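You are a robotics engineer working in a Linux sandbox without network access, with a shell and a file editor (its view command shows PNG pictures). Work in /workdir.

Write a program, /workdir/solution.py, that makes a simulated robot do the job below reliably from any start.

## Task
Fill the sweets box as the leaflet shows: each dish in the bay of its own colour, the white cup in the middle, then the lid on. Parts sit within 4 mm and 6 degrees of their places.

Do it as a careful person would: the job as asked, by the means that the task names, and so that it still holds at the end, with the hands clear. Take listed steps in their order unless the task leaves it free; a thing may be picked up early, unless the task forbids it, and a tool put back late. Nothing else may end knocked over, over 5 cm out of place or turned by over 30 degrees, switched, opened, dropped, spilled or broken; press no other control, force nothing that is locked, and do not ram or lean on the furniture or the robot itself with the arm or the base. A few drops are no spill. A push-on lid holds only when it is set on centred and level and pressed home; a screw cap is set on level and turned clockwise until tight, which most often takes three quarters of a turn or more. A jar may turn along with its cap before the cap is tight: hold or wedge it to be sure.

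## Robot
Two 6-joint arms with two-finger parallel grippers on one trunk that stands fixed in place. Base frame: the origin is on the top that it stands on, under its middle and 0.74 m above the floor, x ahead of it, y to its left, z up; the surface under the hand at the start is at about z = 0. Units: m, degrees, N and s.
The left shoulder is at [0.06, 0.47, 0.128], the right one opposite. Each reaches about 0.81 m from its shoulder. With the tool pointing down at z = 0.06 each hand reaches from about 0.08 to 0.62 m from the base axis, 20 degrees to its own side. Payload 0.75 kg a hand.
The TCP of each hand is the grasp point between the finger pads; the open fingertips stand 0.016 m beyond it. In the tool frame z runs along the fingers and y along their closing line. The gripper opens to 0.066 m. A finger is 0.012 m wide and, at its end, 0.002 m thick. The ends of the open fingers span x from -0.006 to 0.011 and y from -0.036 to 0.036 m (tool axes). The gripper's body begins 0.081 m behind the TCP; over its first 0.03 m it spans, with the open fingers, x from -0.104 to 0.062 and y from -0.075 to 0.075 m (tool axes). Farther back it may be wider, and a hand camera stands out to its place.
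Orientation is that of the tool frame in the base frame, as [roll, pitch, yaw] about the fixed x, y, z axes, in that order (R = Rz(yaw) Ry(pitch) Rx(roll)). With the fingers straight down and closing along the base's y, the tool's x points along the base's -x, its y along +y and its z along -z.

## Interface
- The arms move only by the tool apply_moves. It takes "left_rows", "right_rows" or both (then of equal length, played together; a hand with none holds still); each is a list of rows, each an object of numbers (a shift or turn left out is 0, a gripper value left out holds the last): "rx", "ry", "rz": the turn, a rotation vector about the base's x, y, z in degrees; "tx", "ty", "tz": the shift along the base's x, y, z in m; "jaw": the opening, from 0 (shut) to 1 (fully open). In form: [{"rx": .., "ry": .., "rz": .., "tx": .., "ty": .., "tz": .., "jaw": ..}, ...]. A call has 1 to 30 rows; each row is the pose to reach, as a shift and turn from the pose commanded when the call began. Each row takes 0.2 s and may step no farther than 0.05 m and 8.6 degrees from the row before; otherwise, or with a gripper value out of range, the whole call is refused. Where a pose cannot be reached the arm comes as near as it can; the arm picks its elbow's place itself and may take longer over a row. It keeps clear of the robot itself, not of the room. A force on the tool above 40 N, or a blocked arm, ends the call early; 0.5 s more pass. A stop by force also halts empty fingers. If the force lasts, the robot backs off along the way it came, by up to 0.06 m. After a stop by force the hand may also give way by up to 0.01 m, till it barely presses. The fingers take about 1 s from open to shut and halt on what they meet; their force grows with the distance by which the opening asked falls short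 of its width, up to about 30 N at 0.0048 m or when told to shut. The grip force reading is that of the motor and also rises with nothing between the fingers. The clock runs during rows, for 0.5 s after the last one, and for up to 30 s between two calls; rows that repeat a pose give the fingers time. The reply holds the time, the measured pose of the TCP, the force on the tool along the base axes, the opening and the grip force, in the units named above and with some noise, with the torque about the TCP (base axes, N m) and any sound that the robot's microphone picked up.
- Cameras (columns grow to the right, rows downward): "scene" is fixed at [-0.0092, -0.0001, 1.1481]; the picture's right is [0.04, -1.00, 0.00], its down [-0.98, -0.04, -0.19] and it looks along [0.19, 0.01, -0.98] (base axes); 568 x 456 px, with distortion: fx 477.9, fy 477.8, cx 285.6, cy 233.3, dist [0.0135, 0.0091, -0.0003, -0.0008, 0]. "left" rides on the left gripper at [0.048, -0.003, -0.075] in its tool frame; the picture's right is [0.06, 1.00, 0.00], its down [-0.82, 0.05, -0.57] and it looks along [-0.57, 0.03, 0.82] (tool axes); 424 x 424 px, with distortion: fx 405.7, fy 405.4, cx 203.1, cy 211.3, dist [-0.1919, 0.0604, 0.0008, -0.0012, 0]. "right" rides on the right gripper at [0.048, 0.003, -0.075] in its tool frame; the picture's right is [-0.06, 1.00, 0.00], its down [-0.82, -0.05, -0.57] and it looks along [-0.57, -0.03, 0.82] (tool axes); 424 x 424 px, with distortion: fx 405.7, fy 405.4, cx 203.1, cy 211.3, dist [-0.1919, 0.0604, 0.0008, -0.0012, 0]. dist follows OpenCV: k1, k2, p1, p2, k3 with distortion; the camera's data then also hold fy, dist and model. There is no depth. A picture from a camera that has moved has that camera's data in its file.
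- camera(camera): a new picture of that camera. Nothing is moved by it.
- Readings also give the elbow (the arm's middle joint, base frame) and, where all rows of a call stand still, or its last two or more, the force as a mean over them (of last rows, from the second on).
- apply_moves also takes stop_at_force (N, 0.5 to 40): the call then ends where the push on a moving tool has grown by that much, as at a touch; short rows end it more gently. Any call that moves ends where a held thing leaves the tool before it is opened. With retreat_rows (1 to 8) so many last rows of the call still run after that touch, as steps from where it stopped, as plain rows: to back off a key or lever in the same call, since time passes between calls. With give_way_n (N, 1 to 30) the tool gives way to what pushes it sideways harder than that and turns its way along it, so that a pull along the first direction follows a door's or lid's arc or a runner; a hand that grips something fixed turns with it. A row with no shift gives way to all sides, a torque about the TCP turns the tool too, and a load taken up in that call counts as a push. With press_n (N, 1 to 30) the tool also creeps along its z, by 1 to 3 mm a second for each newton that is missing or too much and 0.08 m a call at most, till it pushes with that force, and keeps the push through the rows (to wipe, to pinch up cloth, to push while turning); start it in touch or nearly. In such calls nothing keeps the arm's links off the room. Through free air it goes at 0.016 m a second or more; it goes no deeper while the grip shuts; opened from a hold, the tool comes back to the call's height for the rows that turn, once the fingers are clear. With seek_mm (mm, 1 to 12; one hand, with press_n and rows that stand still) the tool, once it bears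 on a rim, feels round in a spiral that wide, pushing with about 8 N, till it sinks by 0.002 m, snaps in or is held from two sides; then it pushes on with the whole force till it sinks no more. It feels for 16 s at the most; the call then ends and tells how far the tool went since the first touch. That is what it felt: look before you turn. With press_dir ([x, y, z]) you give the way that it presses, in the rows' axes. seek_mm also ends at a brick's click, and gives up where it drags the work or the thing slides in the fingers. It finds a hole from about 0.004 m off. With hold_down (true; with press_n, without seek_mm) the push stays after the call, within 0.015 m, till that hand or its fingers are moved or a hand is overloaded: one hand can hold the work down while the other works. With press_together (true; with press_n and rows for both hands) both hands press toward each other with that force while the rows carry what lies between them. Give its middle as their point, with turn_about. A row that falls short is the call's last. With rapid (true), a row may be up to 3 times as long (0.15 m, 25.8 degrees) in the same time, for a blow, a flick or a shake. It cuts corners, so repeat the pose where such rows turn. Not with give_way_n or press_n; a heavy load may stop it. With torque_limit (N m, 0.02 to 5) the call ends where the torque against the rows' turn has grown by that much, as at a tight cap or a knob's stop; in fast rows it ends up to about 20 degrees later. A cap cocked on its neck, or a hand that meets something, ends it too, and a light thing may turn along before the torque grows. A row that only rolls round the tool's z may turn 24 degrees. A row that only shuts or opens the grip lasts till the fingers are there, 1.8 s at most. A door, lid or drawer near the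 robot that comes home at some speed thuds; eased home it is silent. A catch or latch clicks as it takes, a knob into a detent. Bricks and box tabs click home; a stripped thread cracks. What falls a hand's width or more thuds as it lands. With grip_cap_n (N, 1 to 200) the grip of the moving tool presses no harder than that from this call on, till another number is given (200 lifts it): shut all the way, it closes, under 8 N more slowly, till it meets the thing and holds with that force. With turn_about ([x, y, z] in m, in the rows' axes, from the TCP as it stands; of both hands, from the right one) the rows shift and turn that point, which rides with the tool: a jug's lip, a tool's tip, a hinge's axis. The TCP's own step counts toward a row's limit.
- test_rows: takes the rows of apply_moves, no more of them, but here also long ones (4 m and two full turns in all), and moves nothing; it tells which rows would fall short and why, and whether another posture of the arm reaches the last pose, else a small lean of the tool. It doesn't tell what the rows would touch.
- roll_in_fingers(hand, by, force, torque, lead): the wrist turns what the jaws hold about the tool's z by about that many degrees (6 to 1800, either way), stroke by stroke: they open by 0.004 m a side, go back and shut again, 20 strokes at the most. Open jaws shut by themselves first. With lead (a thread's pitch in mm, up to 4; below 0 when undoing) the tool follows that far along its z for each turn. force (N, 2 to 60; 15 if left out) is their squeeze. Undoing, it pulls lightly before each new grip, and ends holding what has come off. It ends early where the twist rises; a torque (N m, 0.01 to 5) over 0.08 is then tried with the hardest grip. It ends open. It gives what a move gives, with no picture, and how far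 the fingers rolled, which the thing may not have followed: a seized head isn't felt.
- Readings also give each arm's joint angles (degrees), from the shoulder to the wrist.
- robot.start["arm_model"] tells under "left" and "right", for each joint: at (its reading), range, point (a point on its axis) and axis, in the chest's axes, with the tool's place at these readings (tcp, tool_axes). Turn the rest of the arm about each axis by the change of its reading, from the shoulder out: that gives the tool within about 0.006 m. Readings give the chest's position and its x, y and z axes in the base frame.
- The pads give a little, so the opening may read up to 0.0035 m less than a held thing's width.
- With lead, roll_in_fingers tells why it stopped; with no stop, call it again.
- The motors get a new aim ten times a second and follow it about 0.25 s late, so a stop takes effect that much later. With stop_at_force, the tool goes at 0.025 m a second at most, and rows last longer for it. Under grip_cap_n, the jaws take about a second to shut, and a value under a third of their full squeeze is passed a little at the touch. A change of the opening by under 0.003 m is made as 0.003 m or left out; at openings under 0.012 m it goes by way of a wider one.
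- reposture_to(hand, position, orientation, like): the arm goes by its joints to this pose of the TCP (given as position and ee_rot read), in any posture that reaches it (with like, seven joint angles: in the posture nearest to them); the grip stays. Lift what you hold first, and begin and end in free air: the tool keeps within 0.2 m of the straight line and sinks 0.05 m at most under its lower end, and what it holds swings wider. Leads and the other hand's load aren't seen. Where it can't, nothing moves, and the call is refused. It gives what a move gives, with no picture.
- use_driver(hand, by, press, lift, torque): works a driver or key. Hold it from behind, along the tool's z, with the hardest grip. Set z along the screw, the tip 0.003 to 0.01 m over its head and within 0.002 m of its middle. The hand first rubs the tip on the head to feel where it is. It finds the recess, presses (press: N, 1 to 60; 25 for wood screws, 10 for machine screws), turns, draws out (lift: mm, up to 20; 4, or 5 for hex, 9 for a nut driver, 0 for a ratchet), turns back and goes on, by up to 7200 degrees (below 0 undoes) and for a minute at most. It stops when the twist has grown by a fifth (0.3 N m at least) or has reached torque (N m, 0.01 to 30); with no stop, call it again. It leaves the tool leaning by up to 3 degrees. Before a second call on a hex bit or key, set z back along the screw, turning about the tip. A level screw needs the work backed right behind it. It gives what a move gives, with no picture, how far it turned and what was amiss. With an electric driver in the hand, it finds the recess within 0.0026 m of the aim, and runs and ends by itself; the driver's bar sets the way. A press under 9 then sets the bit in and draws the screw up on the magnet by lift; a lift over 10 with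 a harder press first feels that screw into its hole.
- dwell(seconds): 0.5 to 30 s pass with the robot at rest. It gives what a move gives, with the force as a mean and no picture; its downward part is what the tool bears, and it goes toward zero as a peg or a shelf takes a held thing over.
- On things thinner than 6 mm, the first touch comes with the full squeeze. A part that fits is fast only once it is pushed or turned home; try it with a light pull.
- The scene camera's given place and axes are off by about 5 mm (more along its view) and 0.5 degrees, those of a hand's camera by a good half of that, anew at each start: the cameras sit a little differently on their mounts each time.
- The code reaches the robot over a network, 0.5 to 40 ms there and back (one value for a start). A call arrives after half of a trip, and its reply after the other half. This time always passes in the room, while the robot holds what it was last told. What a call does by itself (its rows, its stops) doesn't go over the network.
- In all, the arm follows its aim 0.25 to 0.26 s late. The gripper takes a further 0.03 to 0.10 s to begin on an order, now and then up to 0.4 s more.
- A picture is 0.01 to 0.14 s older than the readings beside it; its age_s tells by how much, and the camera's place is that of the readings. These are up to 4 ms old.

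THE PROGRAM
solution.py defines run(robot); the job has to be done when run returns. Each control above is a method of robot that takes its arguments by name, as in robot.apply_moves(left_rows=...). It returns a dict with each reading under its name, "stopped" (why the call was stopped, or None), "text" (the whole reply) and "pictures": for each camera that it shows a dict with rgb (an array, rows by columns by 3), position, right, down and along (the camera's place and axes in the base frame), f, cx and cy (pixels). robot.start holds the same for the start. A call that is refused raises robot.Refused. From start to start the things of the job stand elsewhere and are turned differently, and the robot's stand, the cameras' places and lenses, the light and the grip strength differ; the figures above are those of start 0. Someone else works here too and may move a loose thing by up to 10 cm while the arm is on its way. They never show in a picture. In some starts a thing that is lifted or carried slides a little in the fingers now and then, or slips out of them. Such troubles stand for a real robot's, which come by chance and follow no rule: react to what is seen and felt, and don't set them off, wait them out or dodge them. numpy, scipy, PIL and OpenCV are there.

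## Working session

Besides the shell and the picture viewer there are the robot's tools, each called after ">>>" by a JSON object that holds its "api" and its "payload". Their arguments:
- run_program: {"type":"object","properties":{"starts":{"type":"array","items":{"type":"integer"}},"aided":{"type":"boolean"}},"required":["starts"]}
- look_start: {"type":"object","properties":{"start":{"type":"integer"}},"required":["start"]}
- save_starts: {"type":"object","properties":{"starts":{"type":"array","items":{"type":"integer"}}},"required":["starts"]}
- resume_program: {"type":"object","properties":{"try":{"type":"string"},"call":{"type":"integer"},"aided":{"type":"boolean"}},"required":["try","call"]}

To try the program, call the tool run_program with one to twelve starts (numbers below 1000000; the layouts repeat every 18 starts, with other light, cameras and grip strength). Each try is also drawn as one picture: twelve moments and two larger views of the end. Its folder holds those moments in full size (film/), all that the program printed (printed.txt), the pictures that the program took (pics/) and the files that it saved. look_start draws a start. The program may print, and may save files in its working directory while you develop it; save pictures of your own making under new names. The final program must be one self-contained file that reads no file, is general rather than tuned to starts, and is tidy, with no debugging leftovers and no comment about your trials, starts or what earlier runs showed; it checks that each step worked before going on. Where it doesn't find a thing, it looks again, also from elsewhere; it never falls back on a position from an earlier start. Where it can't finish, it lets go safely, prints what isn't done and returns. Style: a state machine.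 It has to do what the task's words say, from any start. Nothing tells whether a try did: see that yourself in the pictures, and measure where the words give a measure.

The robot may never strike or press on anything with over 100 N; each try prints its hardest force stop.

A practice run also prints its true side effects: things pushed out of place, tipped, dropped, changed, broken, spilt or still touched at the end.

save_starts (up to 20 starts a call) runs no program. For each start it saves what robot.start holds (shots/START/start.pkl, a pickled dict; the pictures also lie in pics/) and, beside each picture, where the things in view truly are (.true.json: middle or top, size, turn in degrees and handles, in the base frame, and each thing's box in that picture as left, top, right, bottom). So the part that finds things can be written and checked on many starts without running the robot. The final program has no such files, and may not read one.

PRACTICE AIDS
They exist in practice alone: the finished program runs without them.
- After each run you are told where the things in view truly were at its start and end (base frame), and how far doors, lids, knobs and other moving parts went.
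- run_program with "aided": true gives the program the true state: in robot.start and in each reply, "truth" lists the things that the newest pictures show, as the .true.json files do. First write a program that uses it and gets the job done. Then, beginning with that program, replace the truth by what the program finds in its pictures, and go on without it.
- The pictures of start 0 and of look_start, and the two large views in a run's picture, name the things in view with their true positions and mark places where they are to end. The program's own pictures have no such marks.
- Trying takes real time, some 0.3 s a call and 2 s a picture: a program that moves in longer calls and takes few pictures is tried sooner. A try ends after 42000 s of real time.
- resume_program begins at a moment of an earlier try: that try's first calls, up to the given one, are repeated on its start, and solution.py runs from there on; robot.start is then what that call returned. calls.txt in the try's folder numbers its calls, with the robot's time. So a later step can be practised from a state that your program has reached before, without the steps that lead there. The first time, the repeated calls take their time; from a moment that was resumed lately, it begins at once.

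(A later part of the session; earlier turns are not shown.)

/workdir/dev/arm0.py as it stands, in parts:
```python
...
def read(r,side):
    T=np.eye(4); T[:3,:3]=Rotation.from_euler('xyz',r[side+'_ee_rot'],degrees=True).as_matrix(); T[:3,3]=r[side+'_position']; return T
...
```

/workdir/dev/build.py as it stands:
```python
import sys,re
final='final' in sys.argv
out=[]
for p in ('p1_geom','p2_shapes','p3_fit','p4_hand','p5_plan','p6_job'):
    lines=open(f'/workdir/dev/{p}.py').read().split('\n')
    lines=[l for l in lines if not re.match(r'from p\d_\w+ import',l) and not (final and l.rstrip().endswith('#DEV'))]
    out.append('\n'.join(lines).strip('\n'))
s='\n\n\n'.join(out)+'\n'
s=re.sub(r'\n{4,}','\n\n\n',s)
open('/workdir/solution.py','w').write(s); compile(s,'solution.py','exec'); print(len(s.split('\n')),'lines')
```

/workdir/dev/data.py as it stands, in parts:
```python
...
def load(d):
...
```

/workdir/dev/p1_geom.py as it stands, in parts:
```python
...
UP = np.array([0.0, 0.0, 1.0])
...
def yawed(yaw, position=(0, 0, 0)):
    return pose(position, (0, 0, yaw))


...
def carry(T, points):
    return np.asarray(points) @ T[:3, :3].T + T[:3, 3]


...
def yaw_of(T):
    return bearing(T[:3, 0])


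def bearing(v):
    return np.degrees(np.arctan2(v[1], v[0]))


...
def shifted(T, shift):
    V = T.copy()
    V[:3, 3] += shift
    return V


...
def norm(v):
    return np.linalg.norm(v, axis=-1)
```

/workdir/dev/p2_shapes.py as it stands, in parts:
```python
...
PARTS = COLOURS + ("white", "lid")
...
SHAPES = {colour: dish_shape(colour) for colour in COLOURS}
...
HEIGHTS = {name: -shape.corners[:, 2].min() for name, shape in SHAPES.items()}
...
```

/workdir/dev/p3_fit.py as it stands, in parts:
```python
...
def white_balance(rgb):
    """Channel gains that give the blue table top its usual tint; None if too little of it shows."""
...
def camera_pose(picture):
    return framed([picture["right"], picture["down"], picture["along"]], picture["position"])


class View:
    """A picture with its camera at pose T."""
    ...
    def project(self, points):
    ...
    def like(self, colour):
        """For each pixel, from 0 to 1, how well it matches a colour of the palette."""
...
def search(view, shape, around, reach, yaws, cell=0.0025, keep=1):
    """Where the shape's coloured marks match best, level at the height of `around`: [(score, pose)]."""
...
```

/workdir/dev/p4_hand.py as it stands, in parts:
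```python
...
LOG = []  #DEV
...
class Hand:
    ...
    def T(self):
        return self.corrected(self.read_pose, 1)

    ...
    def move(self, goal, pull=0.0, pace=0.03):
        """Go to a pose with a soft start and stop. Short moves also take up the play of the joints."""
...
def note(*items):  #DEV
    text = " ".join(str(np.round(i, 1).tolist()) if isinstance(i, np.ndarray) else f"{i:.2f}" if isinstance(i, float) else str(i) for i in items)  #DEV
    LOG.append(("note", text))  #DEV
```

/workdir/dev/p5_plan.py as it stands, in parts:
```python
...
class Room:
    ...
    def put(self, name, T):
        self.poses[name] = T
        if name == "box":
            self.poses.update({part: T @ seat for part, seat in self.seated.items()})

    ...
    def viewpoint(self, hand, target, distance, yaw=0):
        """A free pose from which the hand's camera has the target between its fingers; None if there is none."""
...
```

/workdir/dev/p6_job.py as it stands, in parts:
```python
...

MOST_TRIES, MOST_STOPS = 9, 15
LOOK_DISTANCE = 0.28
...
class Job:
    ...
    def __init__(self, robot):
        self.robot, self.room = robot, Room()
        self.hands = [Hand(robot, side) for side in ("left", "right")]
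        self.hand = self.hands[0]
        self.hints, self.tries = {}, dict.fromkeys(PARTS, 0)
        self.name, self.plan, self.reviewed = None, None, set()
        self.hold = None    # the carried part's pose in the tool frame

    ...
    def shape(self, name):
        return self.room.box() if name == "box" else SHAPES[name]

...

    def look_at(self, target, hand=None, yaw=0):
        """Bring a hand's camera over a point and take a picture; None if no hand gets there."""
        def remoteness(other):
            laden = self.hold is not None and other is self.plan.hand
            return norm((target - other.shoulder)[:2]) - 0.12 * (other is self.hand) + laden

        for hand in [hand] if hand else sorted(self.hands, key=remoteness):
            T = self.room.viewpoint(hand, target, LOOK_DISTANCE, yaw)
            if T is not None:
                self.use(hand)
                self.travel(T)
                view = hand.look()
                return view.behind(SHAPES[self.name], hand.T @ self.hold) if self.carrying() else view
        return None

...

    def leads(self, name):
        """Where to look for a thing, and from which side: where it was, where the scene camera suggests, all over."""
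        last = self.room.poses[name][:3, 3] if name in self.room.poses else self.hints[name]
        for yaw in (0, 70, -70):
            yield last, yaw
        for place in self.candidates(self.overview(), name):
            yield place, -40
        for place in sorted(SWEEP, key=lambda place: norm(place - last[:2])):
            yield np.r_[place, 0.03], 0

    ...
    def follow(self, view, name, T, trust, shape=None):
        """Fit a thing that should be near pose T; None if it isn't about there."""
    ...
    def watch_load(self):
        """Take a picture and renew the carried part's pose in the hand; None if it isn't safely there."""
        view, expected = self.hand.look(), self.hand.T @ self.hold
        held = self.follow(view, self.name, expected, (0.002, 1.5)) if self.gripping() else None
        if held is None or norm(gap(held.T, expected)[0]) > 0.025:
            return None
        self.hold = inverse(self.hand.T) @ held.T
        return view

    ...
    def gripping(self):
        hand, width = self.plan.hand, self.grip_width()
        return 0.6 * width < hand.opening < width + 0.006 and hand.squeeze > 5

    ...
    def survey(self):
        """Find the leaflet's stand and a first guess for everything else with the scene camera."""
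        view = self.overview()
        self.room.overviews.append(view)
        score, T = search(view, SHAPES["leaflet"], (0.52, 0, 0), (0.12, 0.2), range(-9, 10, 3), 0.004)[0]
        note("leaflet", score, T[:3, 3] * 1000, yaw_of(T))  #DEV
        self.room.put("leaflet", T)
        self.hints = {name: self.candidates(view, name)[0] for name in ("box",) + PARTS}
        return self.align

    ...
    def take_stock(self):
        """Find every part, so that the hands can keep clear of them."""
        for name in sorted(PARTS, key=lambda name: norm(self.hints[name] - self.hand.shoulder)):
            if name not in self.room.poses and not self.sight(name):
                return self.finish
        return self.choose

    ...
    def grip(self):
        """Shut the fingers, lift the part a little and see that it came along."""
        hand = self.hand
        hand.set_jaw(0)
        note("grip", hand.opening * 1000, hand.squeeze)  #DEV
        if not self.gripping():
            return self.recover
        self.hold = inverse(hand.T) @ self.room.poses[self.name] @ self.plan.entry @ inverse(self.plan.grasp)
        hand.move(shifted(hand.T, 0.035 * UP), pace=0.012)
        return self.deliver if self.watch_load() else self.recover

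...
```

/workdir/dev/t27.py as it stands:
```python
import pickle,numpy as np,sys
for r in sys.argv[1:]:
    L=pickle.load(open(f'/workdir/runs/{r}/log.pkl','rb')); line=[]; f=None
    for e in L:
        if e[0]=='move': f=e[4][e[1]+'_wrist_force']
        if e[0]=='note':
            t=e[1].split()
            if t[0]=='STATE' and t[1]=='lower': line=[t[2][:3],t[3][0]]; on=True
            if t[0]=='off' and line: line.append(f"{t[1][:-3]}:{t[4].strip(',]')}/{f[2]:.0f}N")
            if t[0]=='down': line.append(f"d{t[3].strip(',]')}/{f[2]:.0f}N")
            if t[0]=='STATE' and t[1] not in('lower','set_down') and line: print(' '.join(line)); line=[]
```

```bash
cd /workdir/dev; python - <<'E'
def sub(f,a,b):
    s=open(f).read(); assert s.count(a)==1,(f,a,s.count(a)); open(f,'w').write(s.replace(a,b))
sub('p6_job.py','''        held = self.follow(view, self.name, expected, (0.002, 1.5)) if self.gripping() else None
        if held is None or norm''','''        if not self.gripping():
            return None
        held = self.follow(view, self.name, expected, (0.002, 1.5)) or self.follow(view, self.name, expected, (0.005, 6.0))
        if held is None or norm''')
E
grep -H " leaflet " ../runs/016_*/notes.txt | cut -c9-; grep -H " mount " ../runs/016_start23/notes.txt; for s in 19 23 28; do grep -B3 -A9 "LOST" ../runs/016_start$s/notes.txt | cut -c1-130 | grep -E "LOST|spot|STATE"; echo; done; python t27.py 016_start{18,19,20,21,22,23,24,25,26,27,28} | grep -E "/(1[6-9]|2[0-9]|3[0-9])N"
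```

```text
016_start18/notes.txt:11 leaflet 1.00 [524.0, 4.0, 0.0] 0.00
016_start19/notes.txt:11 leaflet 0.73 [564.0, -192.0, 0.0] 3.00
016_start20/notes.txt:11 leaflet 0.95 [572.0, -80.0, 0.0] 0.00
016_start21/notes.txt:11 leaflet 0.94 [556.0, -84.0, 0.0] 0.00
016_start22/notes.txt:11 leaflet 0.98 [568.0, -48.0, 0.0] 0.00
016_start23/notes.txt:13 leaflet 0.98 [504.0, -40.0, 0.0] 0.00
016_start24/notes.txt:11 leaflet 0.98 [516.0, -40.0, 0.0] 0.00
016_start25/notes.txt:11 leaflet 1.00 [564.0, -44.0, 0.0] 0.00
016_start26/notes.txt:11 leaflet 0.99 [552.0, -108.0, 0.0] 0.00
016_start27/notes.txt:11 leaflet 0.96 [504.0, -24.0, 0.0] 3.00
016_start28/notes.txt:11 leaflet 0.97 [564.0, -32.0, 0.0] 0.00
../runs/016_start23/notes.txt:2 mount left 0.71 108 [-1.4, -2.0, 1.5]
../runs/016_start23/notes.txt:6 mount left 1.00 158 [-1.7, -2.4, -3.2]
../runs/016_start23/notes.txt:8 mount right 1.00 161 [-1.1, -4.0, -0.5]
861 STATE approach pink left 464.20
873 track pink LOST
875 STATE find pink left 473.80
881 spot pink 0.99 139 [158.2, 176.8, 29.4] 165.54 0.19
883 STATE choose pink left 478.70
885 STATE approach pink left 478.70

381 STATE approach green left 183.90
395 track green LOST
397 STATE find green left 194.90
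403 spot green 0.97 167 [431.2, 37.7, 32.7] 6.83 0.42
405 STATE choose green left 200.30
407 STATE preview green left 200.30
415 STATE approach green left 206.50

1191 STATE preview lid right 459.50
1197 STATE approach lid right 463.20
1201 track lid LOST
1203 STATE find lid right 467.50
1207 spot lid 1.00 273 [417.0, -377.5, 65.5] 2.71 0.47
1209 STATE choose lid right 472.00
1211 STATE preview lid right 472.00
1217 STATE approach lid right 476.70

gre l 38:-2.8/3N 38:2.3/2N 21:-2.1/4N 9:-0.8/3N 1:0.6/3N d-0.4/7N d0.0/12N d-0.2/16N
yel l 38:0.8/-1N 21:-2.4/-1N 9:-2.0/5N 1:0.2/3N d-0.5/8N d0.0/10N d0.0/12N d-0.3/16N
pin l 14:-1.1/3N d-4.4/3N d-1.8/4N d-3.0/3N d-3.1/3N d-0.9/6N d-0.5/11N d-0.5/16N
lid r 38:-2.7/-1N 38:-0.3/0N 21:-0.7/3N 9:0.6/3N 1:-1.8/2N d-0.9/8N d-0.1/11N d0.0/16N
yel l 38:-1.3/-0N 21:-1.4/2N 9:-3.1/4N 1:-2.7/8N d0.0/9N d0.0/13N d-0.1/15N d-0.1/15N d-0.2/16N d0.0/19N d0.0/17N
blu l 38:-3.0/4N 38:1.4/0N 21:-0.5/4N 21:1.6/-1N 21:2.0/-1N 9:-3.2/3N 9:-1.3/2N 1:-0.9/3N d-1.8/7N d-0.4/10N d-0.1/16N
pin l 14:1.4/2N d-2.4/3N d-2.8/2N d-1.9/4N d-2.5/3N d-1.2/9N d0.1/16N
lid r 38:1.6/2N 21:-1.2/2N 9:1.5/3N 1:-1.4/4N d-0.7/4N d-0.2/12N d0.0/16N
pin l 14:-2.9/-1N d-1.8/-1N d-4.6/-2N d-0.8/-1N d-0.6/1N d-3.1/-0N d-1.2/3N d0.2/6N d0.0/6N d0.0/10N d-0.5/11N d-0.6/15N d-1.0/16N
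blu l 38:-0.2/-0N 21:-0.2/-1N 9:-0.9/-1N 1:-2.1/4N d-4.2/2N d-1.2/8N d-0.1/12N d0.1/9N d-0.1/17N
whi r 38:-1.5/3N 21:-0.3/4N 9:-0.2/4N 1:0.5/5N d0.0/12N d-0.2/16N
red l 38:0.3/2N 21:-0.5/3N 9:-1.5/3N 1:-0.2/1N d-1.4/6N d-0.1/8N d-0.2/10N d0.0/17N
gre r 38:-0.3/-0N 21:-0.7/3N 9:-1.1/4N 1:0.5/3N d-0.3/7N d-0.2/10N d0.0/16N
pur l 38:0.3/-1N 38:-0.4/-1N 21:-3.3/4N 21:4.2/1N 21:2.4/-3N 9:-3.7/3N 9:2.2/1N 1:-2.2/3N d-2.0/4N d-1.2/2N d0.0/8N d-0.1/16N
lid r 38:1.2/2N 21:-1.4/2N 9:1.3/2N 1:-0.5/9N d0.0/10N d-0.1/12N d0.0/16N
whi r 38:-3.3/4N 38:4.0/2N 21:-3.7/3N 21:3.0/2N 9:-3.1/4N 1:-0.1/3N d-0.1/11N d-0.1/16N
```

```bash
cd /workdir/dev; cat > t33.py <<'E'
import pickle,sys
from p6_job import *
out=[]
for r in sys.argv[1:]:
    L=pickle.load(open(f'/workdir/runs/{r}/log.pkl','rb'))
    s=[e for e in L if e[0]=='pic' and e[1]=='scene'][0]; sv=View(s[2],s[3],s[4])
    print([ (round(a,2),np.round(T[:2,3],3),round(yaw_of(T))) for a,T in search(sv, SHAPES["leaflet"], (0.52, 0, 0), (0.12, 0.2), range(-9, 10, 3), 0.004,keep=3)])
    a=np.clip(sv.rgb,0,255).astype(np.uint8)[20:300,100:520]
    b=(np.dstack([sv.like('paper'),sv.like('ground'),0*sv.like('paper')])*255).astype(np.uint8)[20:300,100:520]
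    out.append(np.hstack([a,b]))
cv2.imwrite('/tmp/a.png',cv2.resize(np.vstack(out),None,fx=1.5,fy=1.5)[...,::-1])
E
python t33.py 016_start19 016_start21
```

```text
[(0.73, array([ 0.564, -0.192]), 3), (0.7, array([ 0.52, -0.04]), -9), (0.65, array([0.504, 0.008]), -6)]
[(0.94, array([ 0.556, -0.084]), 0), (0.77, array([ 0.588, -0.116]), 9), (0.66, array([ 0.588, -0.08 ]), -9)]
```

View /tmp/a.png

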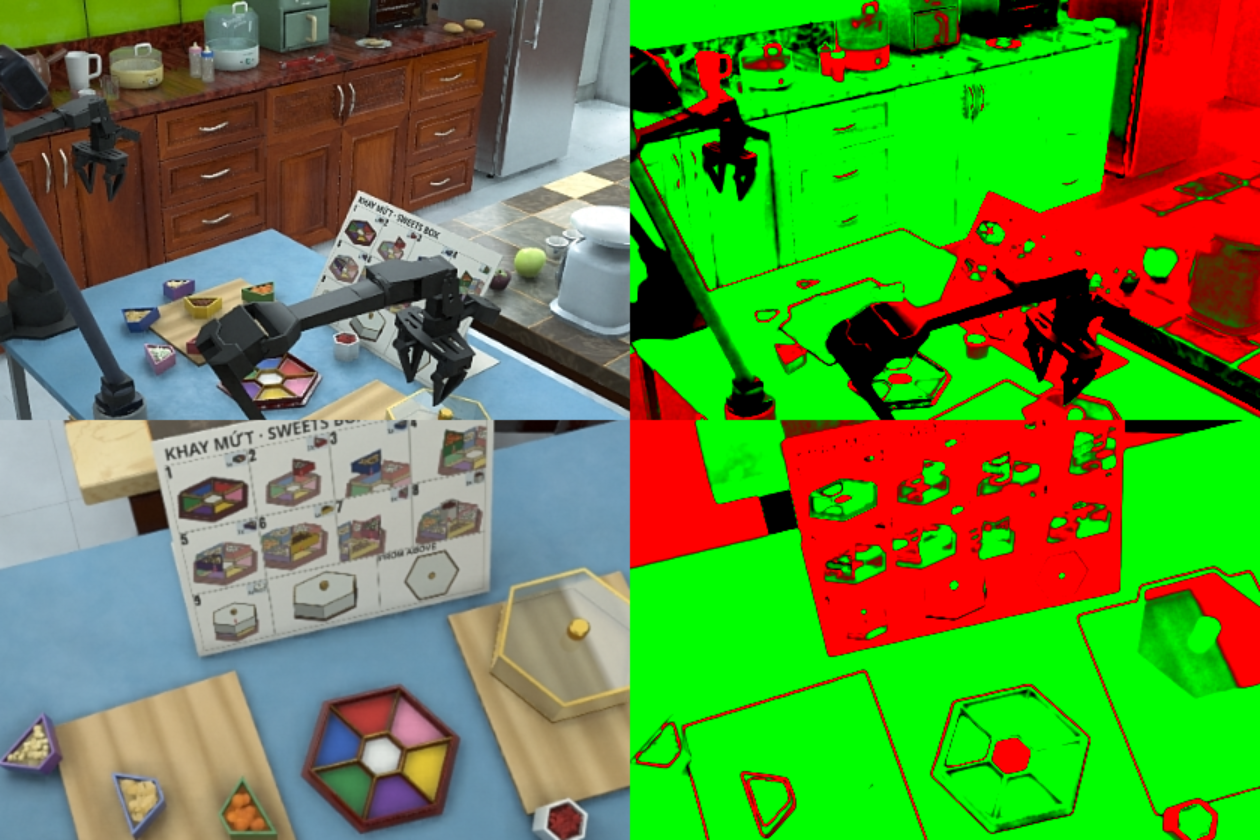

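>>> {"api": "save_starts", "payload": {"starts": [100,101,102,103,104,105,106,107,108,109,110,111,112,113,114,115,116,117,118,119]}}

```text
shots/100: start.pkl, pics/000_scene.true.json, pics/000_right.true.json, pics/000_left.true.json
shots/101: start.pkl, pics/000_scene.true.json, pics/000_right.true.json, pics/000_left.true.json
shots/102: start.pkl, pics/000_scene.true.json, pics/000_right.true.json, pics/000_left.true.json
shots/103: start.pkl, pics/000_scene.true.json, pics/000_right.true.json, pics/000_left.true.json
shots/104: start.pkl, pics/000_scene.true.json, pics/000_right.true.json, pics/000_left.true.json
shots/105: start.pkl, pics/000_scene.true.json, pics/000_right.true.json, pics/000_left.true.json
shots/106: start.pkl, pics/000_scene.true.json, pics/000_right.true.json, pics/000_left.true.json
shots/107: start.pkl, pics/000_scene.true.json, pics/000_right.true.json, pics/000_left.true.json
shots/108: start.pkl, pics/000_scene.true.json, pics/000_right.true.json, pics/000_left.true.json
shots/109: start.pkl, pics/000_scene.true.json, pics/000_right.true.json, pics/000_left.true.json
shots/110: start.pkl, pics/000_scene.true.json, pics/000_right.true.json, pics/000_left.true.json
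shots/111: start.pkl, pics/000_scene.true.json, pics/000_right.true.json, pics/000_left.true.json
shots/112: start.pkl, pics/000_scene.true.json, pics/000_right.true.json, pics/000_left.true.json
shots/113: start.pkl, pics/000_scene.true.json, pics/000_right.true.json, pics/000_left.true.json
shots/114: start.pkl, pics/000_scene.true.json, pics/000_right.true.json, pics/000_left.true.json
shots/115: start.pkl, pics/000_scene.true.json, pics/000_right.true.json, pics/000_left.true.json
shots/116: start.pkl, pics/000_scene.true.json, pics/000_right.true.json, pics/000_left.true.json
shots/117: start.pkl, pics/000_scene.true.json, pics/000_right.true.json, pics/000_left.true.json
shots/118: start.pkl, pics/000_scene.true.json, pics/000_right.true.json, pics/000_left.true.json
shots/119: start.pkl, pics/000_scene.true.json, pics/000_right.true.json, pics/000_left.true.json
```

```bash
cd /workdir/dev; cat > t34.py <<'E'
import pickle,glob,json,numpy as np
for d in sorted(glob.glob('/workdir/shots/*'),key=lambda d:int(d.split('/')[-1])):
    s=pickle.load(open(d+'/start.pkl','rb')); p=s['pictures']['scene']; n=int(d.split('/')[-1])
    print(n,n%18,np.round(p['position'],2),np.round(p['along'],2),p['rgb'].shape[:2],round(p['f']),'| hands',s['pictures']['left']['rgb'].shape[:2],round(s['pictures']['left']['f']),np.round(s['left_position'],2),np.round(s['right_position'],2))
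E
python t34.py
```

```text
0 0 [-0.01 -0.    1.15] [ 0.19  0.01 -0.98] (456, 568) 478 | hands (424, 424) 406 [0.34 0.24 0.26] [ 0.29 -0.04  0.24]
1 1 [-0.15 -0.4   1.44] [ 0.34  0.26 -0.9 ] (456, 568) 612 | hands (424, 424) 406 [0.38 0.18 0.21] [ 0.34 -0.08  0.21]
2 2 [0.11 0.03 1.07] [ 0.13 -0.   -0.99] (456, 568) 478 | hands (424, 424) 406 [0.32 0.26 0.29] [ 0.35 -0.04  0.21]
3 3 [0.08 0.26 1.1 ] [ 0.28 -0.17 -0.94] (456, 568) 589 | hands (424, 424) 406 [0.32 0.15 0.25] [ 0.27 -0.1   0.27]
4 4 [-0.22  0.77  1.5 ] [ 0.34 -0.44 -0.83] (456, 568) 618 | hands (424, 424) 406 [0.35 0.23 0.21] [ 0.33 -0.12  0.26]
5 5 [ 0.04 -0.1   1.12] [ 0.26  0.08 -0.96] (456, 568) 461 | hands (424, 424) 406 [0.36 0.22 0.21] [ 0.34 -0.1   0.21]
6 6 [-0.05 -0.13  1.11] [ 0.33  0.15 -0.93] (456, 568) 466 | hands (424, 424) 406 [0.31 0.17 0.27] [ 0.28 -0.05  0.26]
7 7 [-0.22 -0.04  1.41] [ 0.36  0.01 -0.93] (456, 568) 618 | hands (424, 424) 406 [0.35 0.22 0.21] [ 0.33 -0.12  0.25]
8 8 [0.12 0.05 1.09] [ 0.15 -0.04 -0.99] (456, 568) 467 | hands (424, 424) 406 [0.33 0.11 0.21] [ 0.3  -0.19  0.28]
9 9 [-0.05 -0.09  1.16] [ 0.31  0.07 -0.95] (456, 568) 468 | hands (424, 424) 406 [0.31 0.28 0.32] [ 0.35 -0.06  0.21]
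10 10 [-0.27 -1.09  1.42] [ 0.31  0.6  -0.74] (456, 568) 618 | hands (424, 424) 406 [0.37 0.19 0.21] [ 0.34 -0.09  0.24]
11 11 [ 0.09 -0.03  1.12] [ 0.21  0.04 -0.98] (456, 568) 502 | hands (424, 424) 406 [0.38 0.18 0.21] [ 0.34 -0.08  0.21]
12 12 [ 0.02 -0.09  1.09] [ 0.27  0.06 -0.96] (456, 568) 487 | hands (424, 424) 406 [0.36 0.21 0.23] [ 0.33 -0.13  0.24]
13 13 [0.07 0.26 1.13] [ 0.2  -0.15 -0.97] (456, 568) 421 | hands (424, 424) 406 [0.3  0.19 0.29] [ 0.28 -0.05  0.27]
14 14 [0.12 0.   1.11] [ 0.21  0.07 -0.97] (456, 568) 469 | hands (424, 424) 406 [0.35 0.35 0.23] [ 0.29 -0.    0.21]
15 15 [-0.12  0.03  1.09] [ 0.31  0.01 -0.95] (456, 568) 559 | hands (424, 424) 406 [0.37 0.24 0.24] [ 0.34 -0.08  0.21]
16 16 [-0.06 -0.28  1.09] [ 0.35  0.26 -0.9 ] (456, 568) 447 | hands (424, 424) 406 [0.34 0.11 0.21] [ 0.32 -0.15  0.27]
17 17 [-0.01 -0.29  1.1 ] [ 0.33  0.29 -0.9 ] (456, 568) 445 | hands (424, 424) 406 [0.32 0.16 0.25] [ 0.34 -0.09  0.21]
100 10 [-0.28 -0.    1.39] [ 0.39  0.   -0.92] (456, 568) 618 | hands (424, 424) 406 [0.37 0.2  0.21] [ 0.34 -0.11  0.24]
101 11 [ 0.07 -0.14  1.11] [ 0.23  0.17 -0.96] (456, 568) 463 | hands (424, 424) 406 [0.31 0.17 0.27] [ 0.34 -0.11  0.21]
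102 12 [-0.04 -0.03  1.07] [ 0.3  -0.01 -0.96] (456, 568) 534 | hands (424, 424) 406 [0.4  0.25 0.21] [ 0.26 -0.12  0.21]
103 13 [-0.06 -0.13  1.12] [ 0.34  0.13 -0.93] (456, 568) 465 | hands (424, 424) 406 [0.29 0.2  0.28] [ 0.29 -0.05  0.26]
104 14 [0.08 0.21 1.08] [ 0.2  -0.03 -0.98] (456, 568) 402 | hands (424, 424) 406 [0.38 0.42 0.25] [ 0.35 -0.05  0.21]
105 15 [-0.06 -0.23  1.07] [ 0.31  0.21 -0.92] (456, 568) 541 | hands (424, 424) 406 [0.29 0.2  0.27] [ 0.35 -0.04  0.21]
106 16 [ 0.09 -0.04  1.16] [ 0.15  0.02 -0.99] (456, 568) 478 | hands (424, 424) 406 [0.33 0.11 0.21] [ 0.33 -0.12  0.21]
107 17 [ 0.06 -0.24  1.13] [ 0.26  0.25 -0.93] (456, 568) 449 | hands (424, 424) 406 [0.38 0.23 0.21] [ 0.35 -0.06  0.21]
108 0 [ 0.05 -0.13  1.15] [ 0.22  0.15 -0.96] (456, 568) 455 | hands (424, 424) 406 [0.3  0.19 0.28] [ 0.28 -0.08  0.21]
109 1 [-0.1   0.19  1.48] [ 0.27 -0.1  -0.96] (456, 568) 618 | hands (424, 424) 406 [0.31 0.16 0.25] [ 0.33 -0.13  0.25]
110 2 [-0.04  0.01  1.04] [ 0.3   0.03 -0.95] (456, 568) 515 | hands (424, 424) 406 [0.29 0.2  0.3 ] [ 0.35 -0.05  0.21]
111 3 [0.04 0.07 1.13] [ 0.29 -0.02 -0.96] (456, 568) 525 | hands (424, 424) 406 [0.38 0.17 0.21] [ 0.33 -0.12  0.21]
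112 4 [ 0.14 -0.05  1.06] [ 0.19  0.06 -0.98] (456, 568) 476 | hands (424, 424) 406 [0.35 0.22 0.21] [ 0.33 -0.13  0.21]
113 5 [ 0.05 -0.09  1.13] [ 0.22  0.06 -0.97] (456, 568) 466 | hands (424, 424) 406 [0.32 0.27 0.31] [ 0.29 -0.03  0.23]
114 6 [-0.05 -0.22  1.09] [ 0.31  0.23 -0.92] (456, 568) 466 | hands (424, 424) 406 [0.36 0.22 0.23] [ 0.34 -0.1   0.21]
115 7 [-0.1   0.21  1.42] [ 0.26 -0.13 -0.96] (456, 568) 612 | hands (424, 424) 406 [0.3  0.18 0.24] [ 0.35 -0.07  0.23]
116 8 [-0.16 -0.03  1.39] [ 0.32 -0.01 -0.95] (456, 568) 618 | hands (424, 424) 406 [0.35 0.06 0.21] [ 0.37 -0.19  0.21]
117 9 [-0.15 -0.21  1.49] [ 0.31  0.13 -0.94] (456, 568) 595 | hands (424, 424) 406 [0.3  0.3  0.34] [ 0.29 -0.    0.21]
118 10 [0.04 0.05 1.13] [ 0.2  -0.04 -0.98] (456, 568) 506 | hands (424, 424) 406 [0.31 0.18 0.29] [ 0.34 -0.09  0.21]
119 11 [ 0.12 -0.03  1.13] [ 0.18  0.04 -0.98] (456, 568) 500 | hands (424, 424) 406 [0.4  0.25 0.21] [ 0.34 -0.11  0.25]
```

```bash
cd /workdir/dev; ls ../runs/016_start19/pics | head -5; cat > t35.py <<'E'
import pickle,glob,json,numpy as np
for d in sorted(glob.glob('/workdir/runs/01[56]_*')):
    f=sorted(glob.glob(d+'/pics/*scene.json'))
    j=json.load(open(f[0])); print(d[14:],[x.split('/')[-1] for x in f][:3],np.round(j['position'],2),np.round(j['along'],2),round(j['f']))
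E
python t35.py
```

```text
000_left.json
000_left.png
000_right.json
000_right.png
000_scene.json
015_start11 ['000_scene.json', '006_scene.json', '439_scene.json'] [ 0.09 -0.03  1.12] [ 0.21  0.04 -0.98] 502
015_start12 ['000_scene.json', '006_scene.json'] [ 0.02 -0.09  1.09] [ 0.27  0.06 -0.96] 487
015_start13 ['000_scene.json', '006_scene.json'] [0.07 0.26 1.13] [ 0.2  -0.15 -0.97] 421
015_start14 ['000_scene.json', '008_scene.json', '350_scene.json'] [0.12 0.   1.11] [ 0.21  0.07 -0.97] 469
015_start15 ['000_scene.json', '006_scene.json'] [-0.12  0.03  1.09] [ 0.31  0.01 -0.95] 559
015_start16 ['000_scene.json', '007_scene.json', '039_scene.json'] [-0.06 -0.28  1.09] [ 0.35  0.26 -0.9 ] 447
015_start17 ['000_scene.json', '007_scene.json'] [-0.01 -0.29  1.1 ] [ 0.33  0.29 -0.9 ] 445
015_start9 ['000_scene.json', '006_scene.json'] [-0.05 -0.09  1.16] [ 0.31  0.07 -0.95] 468
016_start18 ['000_scene.json', '006_scene.json'] [-0.   -0.23  1.13] [ 0.27  0.24 -0.93] 471
016_start19 ['000_scene.json', '006_scene.json', '040_scene.json'] [-0.66 -1.31  1.05] [ 0.54  0.68 -0.49] 618
016_start20 ['000_scene.json', '006_scene.json'] [0.04 0.   1.06] [ 0.22  0.03 -0.98] 503
016_start21 ['000_scene.json', '006_scene.json'] [-0.01  0.18  1.1 ] [ 0.35 -0.1  -0.93] 591
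016_start22 ['000_scene.json', '006_scene.json'] [-0.08  0.08  1.35] [ 0.31 -0.06 -0.95] 618
016_start23 ['000_scene.json', '007_scene.json'] [-0.15 -0.23  1.42] [ 0.31  0.14 -0.94] 614
016_start24 ['000_scene.json', '006_scene.json'] [-0.16  0.11  1.07] [ 0.37 -0.06 -0.93] 534
016_start25 ['000_scene.json', '006_scene.json', '038_scene.json'] [ 0.01 -0.03  1.12] [ 0.25  0.03 -0.97] 475
016_start26 ['000_scene.json', '006_scene.json'] [-0.02 -0.07  1.43] [ 0.2   0.01 -0.98] 618
016_start27 ['000_scene.json', '006_scene.json', '044_scene.json'] [-0.04  0.16  1.14] [ 0.26 -0.08 -0.96] 486
016_start28 ['000_scene.json', '006_scene.json'] [ 0.11 -0.14  1.13] [ 0.15  0.14 -0.98] 464
016_start29 ['000_scene.json', '006_scene.json'] [ 0.04 -0.03  1.11] [ 0.25  0.04 -0.97] 509
```

```bash
cd /workdir/dev; cat > t36.py <<'E'
import pickle,glob,json,sys
from p6_job import *
from PIL import Image
truth={}
for n in list(range(18)):
    for f in glob.glob(f'/workdir/shots/{n}/pics/*.true.json'):
        d=json.load(open(f))
        for t in (d if isinstance(d,list) else d['things']): truth.setdefault(n,{})[t['name']]=t
names={'box':'lacquer sweets box','red':'candied coconut dish','blue':'candied ginger dish','green':'candied kumquat dish','purple':'candied lotus seed dish','yellow':'candied tamarind dish','pink':'candied winter melon dish','white':'melon seed cup','lid':'sweets box lid'}
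def cand(view,name):
    shape=SHAPES[name]; lev=0 if name=='box' else HEIGHTS[name]+0.006
    return search(view, shape, (0.33, 0, lev), (0.3, 0.52), np.arange(0, shape.period, 4 + shape.period / 45), 0.003)[0][1][:2,3]
for d in sorted(glob.glob('/workdir/runs/01[356]_*')):
    f=sorted(glob.glob(d+'/pics/*scene.json')); n=int(d.split('start')[1])%18
    j=json.load(open(f[0])); a,b=(np.array(Image.open(x[:-4]+'png').convert('RGB')) for x in f[:2])
    t=truth[n]['sweets box leaflet']; y=np.radians(t['yaw']+90); foot=np.array(t['centre'][:2])-0.0965*np.array([np.cos(y),np.sin(y)])
    out=[]
    for rgb in (b,np.maximum(a,b)):
        g=white_balance(rgb); v=View(dict(j,rgb=rgb),camera_pose(j),np.ones(3) if g is None else g)
        s,T=search(v, SHAPES["leaflet"], (0.52, 0, 0), (0.12, 0.2), range(-9, 10, 3), 0.004)[0]
        bad=[k for k in names if names[k] in truth[n] and norm(cand(v,k)-truth[n][names[k]]['centre'][:2])>0.05]
        out.append('%.2f %s %s'%(s,np.round((T[:2,3]-foot)*1000),bad))
    print(d[14:],' | '.join(out))
E
python t36.py
```

```text
013_start10 0.97 [ 1. -5.] ['red', 'lid'] | 0.97 [ 1. -5.] ['red', 'lid']
013_start2 0.97 [ 17. -10.] [] | 0.97 [ 17. -10.] []
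013_start4 0.95 [-6. 13.] ['pink'] | 0.95 [-6. 13.] ['pink']
013_start5 0.95 [24. 13.] [] | 0.95 [20.  9.] []
013_start6 1.00 [-0. -1.] [] | 1.00 [ 4. -1.] []
013_start7 0.99 [21. 27.] [] | 0.99 [21. 27.] []
013_start8 1.00 [-5. -3.] [] | 0.99 [-1. -7.] []
013_start9 0.97 [8. 5.] [] | 0.97 [8. 5.] []
015_start11 0.99 [6. 3.] [] | 0.99 [6. 3.] []
015_start12 0.97 [-8.  1.] [] | 0.97 [-8.  1.] []
015_start13 0.98 [-6.  2.] ['pink'] | 0.99 [-2.  2.] ['pink']
015_start14 1.00 [-7.  3.] ['blue'] | 1.00 [-7.  3.] []
015_start15 1.00 [ 8. -3.] ['red'] | 1.00 [ 8. -3.] ['red']
015_start16 0.99 [16. -2.] ['pink'] | 0.99 [16. -2.] []
015_start17 1.00 [-2. -9.] [] | 1.00 [-2. -9.] []
015_start9 0.97 [8. 5.] [] | 0.97 [8. 5.] []
016_start18 1.00 [ 5. -9.] ['pink'] | 1.00 [ 5. -9.] ['pink']
016_start19 0.73 [ 15. -98.] ['red', 'purple', 'lid'] | 0.77 [ 15. -98.] ['purple', 'lid']
016_start20 0.95 [9. 2.] [] | 0.96 [9. 2.] []
016_start21 0.94 [  2. -13.] [] | 0.94 [  2. -13.] []
016_start22 0.98 [14. 13.] [] | 0.98 [14. 13.] []
016_start23 0.98 [4. 5.] [] | 0.98 [4. 5.] []
016_start24 0.98 [12.  3.] [] | 0.98 [12.  3.] []
016_start25 1.00 [-3.  7.] ['blue'] | 1.00 [-3.  7.] ['blue']
016_start26 0.99 [ -5. -15.] [] | 0.99 [ -5. -19.] []
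016_start27 0.96 [ 0. -7.] ['yellow'] | 0.97 [ 0. -7.] ['yellow']
016_start28 0.97 [ 5. 11.] [] | 0.97 [ 5. 11.] []
016_start29 1.00 [-6. -1.] [] | 1.00 [-6. -1.] []
```

```bash
cd /workdir/dev; cat > t37.py <<'E'
import pickle,glob,json,sys
from p6_job import *
from PIL import Image
d='/workdir/runs/016_start19'
f=sorted(glob.glob(d+'/pics/*scene.json')); j=json.load(open(f[0])); a,b=(np.array(Image.open(x[:-4]+'png').convert('RGB')) for x in f[:2])
rgb=np.maximum(a,b); g=white_balance(rgb); v=View(dict(j,rgb=rgb),camera_pose(j),g)
im=cv2.resize(np.clip(v.rgb,0,255).astype(np.uint8)[120:340,250:480],None,fx=3,fy=3,interpolation=cv2.INTER_CUBIC)
T=yawed(-1,(0.5485,-0.094,0))
for c,p in SHAPES['leaflet'].marks:
    for q in v.project(carry(T,p)): cv2.circle(im,tuple(int(x) for x in (q-(250,120))*3+1),1,(255,0,0) if c=='paper' else (0,200,0),-1)
for q in v.project(carry(T,SHAPES['leaflet'].corners)): cv2.circle(im,tuple(int(x) for x in (q-(250,120))*3+1),4,(255,0,255),1)
m=cv2.resize((np.dstack([v.like('paper'),v.like('ground'),0*v.like('paper')])*255).astype(np.uint8)[120:340,250:480],None,fx=3,fy=3)
cv2.imwrite('/tmp/a.png',np.hstack([im,m])[...,::-1])
E
python t37.py
```

```text
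(no output)
```

View /tmp/a.png

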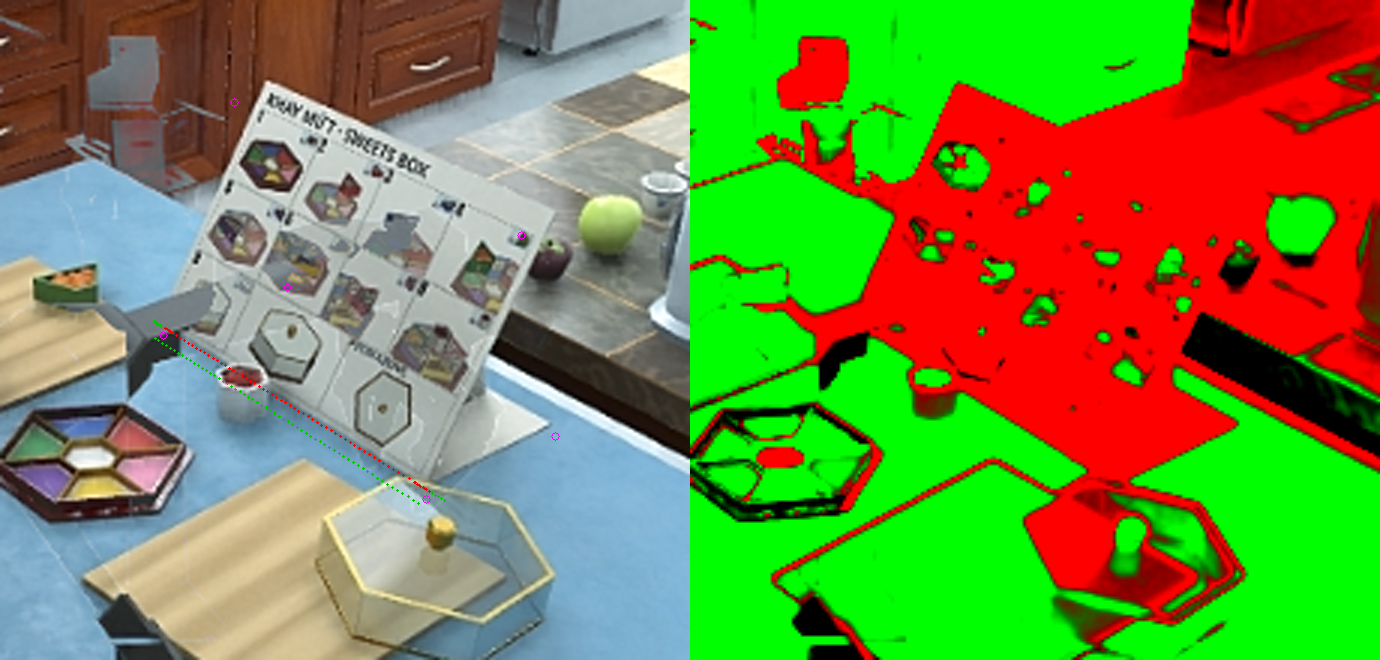

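```bash
cd /workdir/dev; python - <<'E'
def sub(f,a,b):
    s=open(f).read(); assert s.count(a)==1,(f,a,s.count(a)); open(f,'w').write(s.replace(a,b))
sub('p6_job.py','''        score, T = search(view, SHAPES["leaflet"], (0.52, 0, 0), (0.12, 0.2), range(-9, 10, 3), 0.004)[0]
        note("leaflet", score, T[:3, 3] * 1000, yaw_of(T))  #DEV
        self.room.put("leaflet", T)
''','''        self.spot_leaflet(view)
''')
sub('p6_job.py','''    def leads(self, name):''','''    def spot_leaflet(self, view):
        """Look for the leaflet's stand beyond the work place, and keep the surest sight of it."""
        score, T = search(view, SHAPES["leaflet"], (0.52, 0, 0), (0.12, 0.2), range(-9, 10, 3), 0.004)[0]
        note("leaflet", score, T[:3, 3] * 1000, yaw_of(T))  #DEV
        LOG.append(("fit", getattr(view, "index", len(LOG) - 2), "leaflet", T, {}))  #DEV
        if score > self.leaflet_score:
            self.leaflet_score = score
            self.room.put("leaflet", T)

    def leads(self, name):''')
sub('p6_job.py','''        self.hints, self.tries = {}, dict.fromkeys(PARTS, 0)
''','''        self.hints, self.tries, self.leaflet_score = {}, dict.fromkeys(PARTS, 0), 0
''')
sub('p6_job.py','''    def look_at(self, target, hand=None, yaw=0):''','''    def look_at(self, target, hand=None, yaw=0, distance=LOOK_DISTANCE):''')
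sub('p6_job.py','''viewpoint(hand, target, LOOK_DISTANCE, yaw)''','''viewpoint(hand, target, distance, yaw)''')
sub('p6_job.py','''        """Find every part, so that the hands can keep clear of them."""
''','''        """Make sure of the leaflet and find every part, so that the hands can keep clear of them."""
        for hand in self.hands:
            if self.leaflet_score < 2.88:
                target = self.room.poses["leaflet"][:3, 3] * (1, 0.5, 0) - (0.1, 0, 0)
                view = self.look_at(target, hand, -0.8 * bearing(target - hand.shoulder), 0.48)
                if view:
                    self.spot_leaflet(view)
''')
sub('p6_job.py','''            hand.move(shifted(hand.T, 0.035 * UP), pace=0.012)''' if False else '''MOST_TRIES, MOST_STOPS = 9, 15''','''MOST_TRIES, MOST_STOPS = 9, 15''')
E
python build.py
```

```text
1522 lines
```

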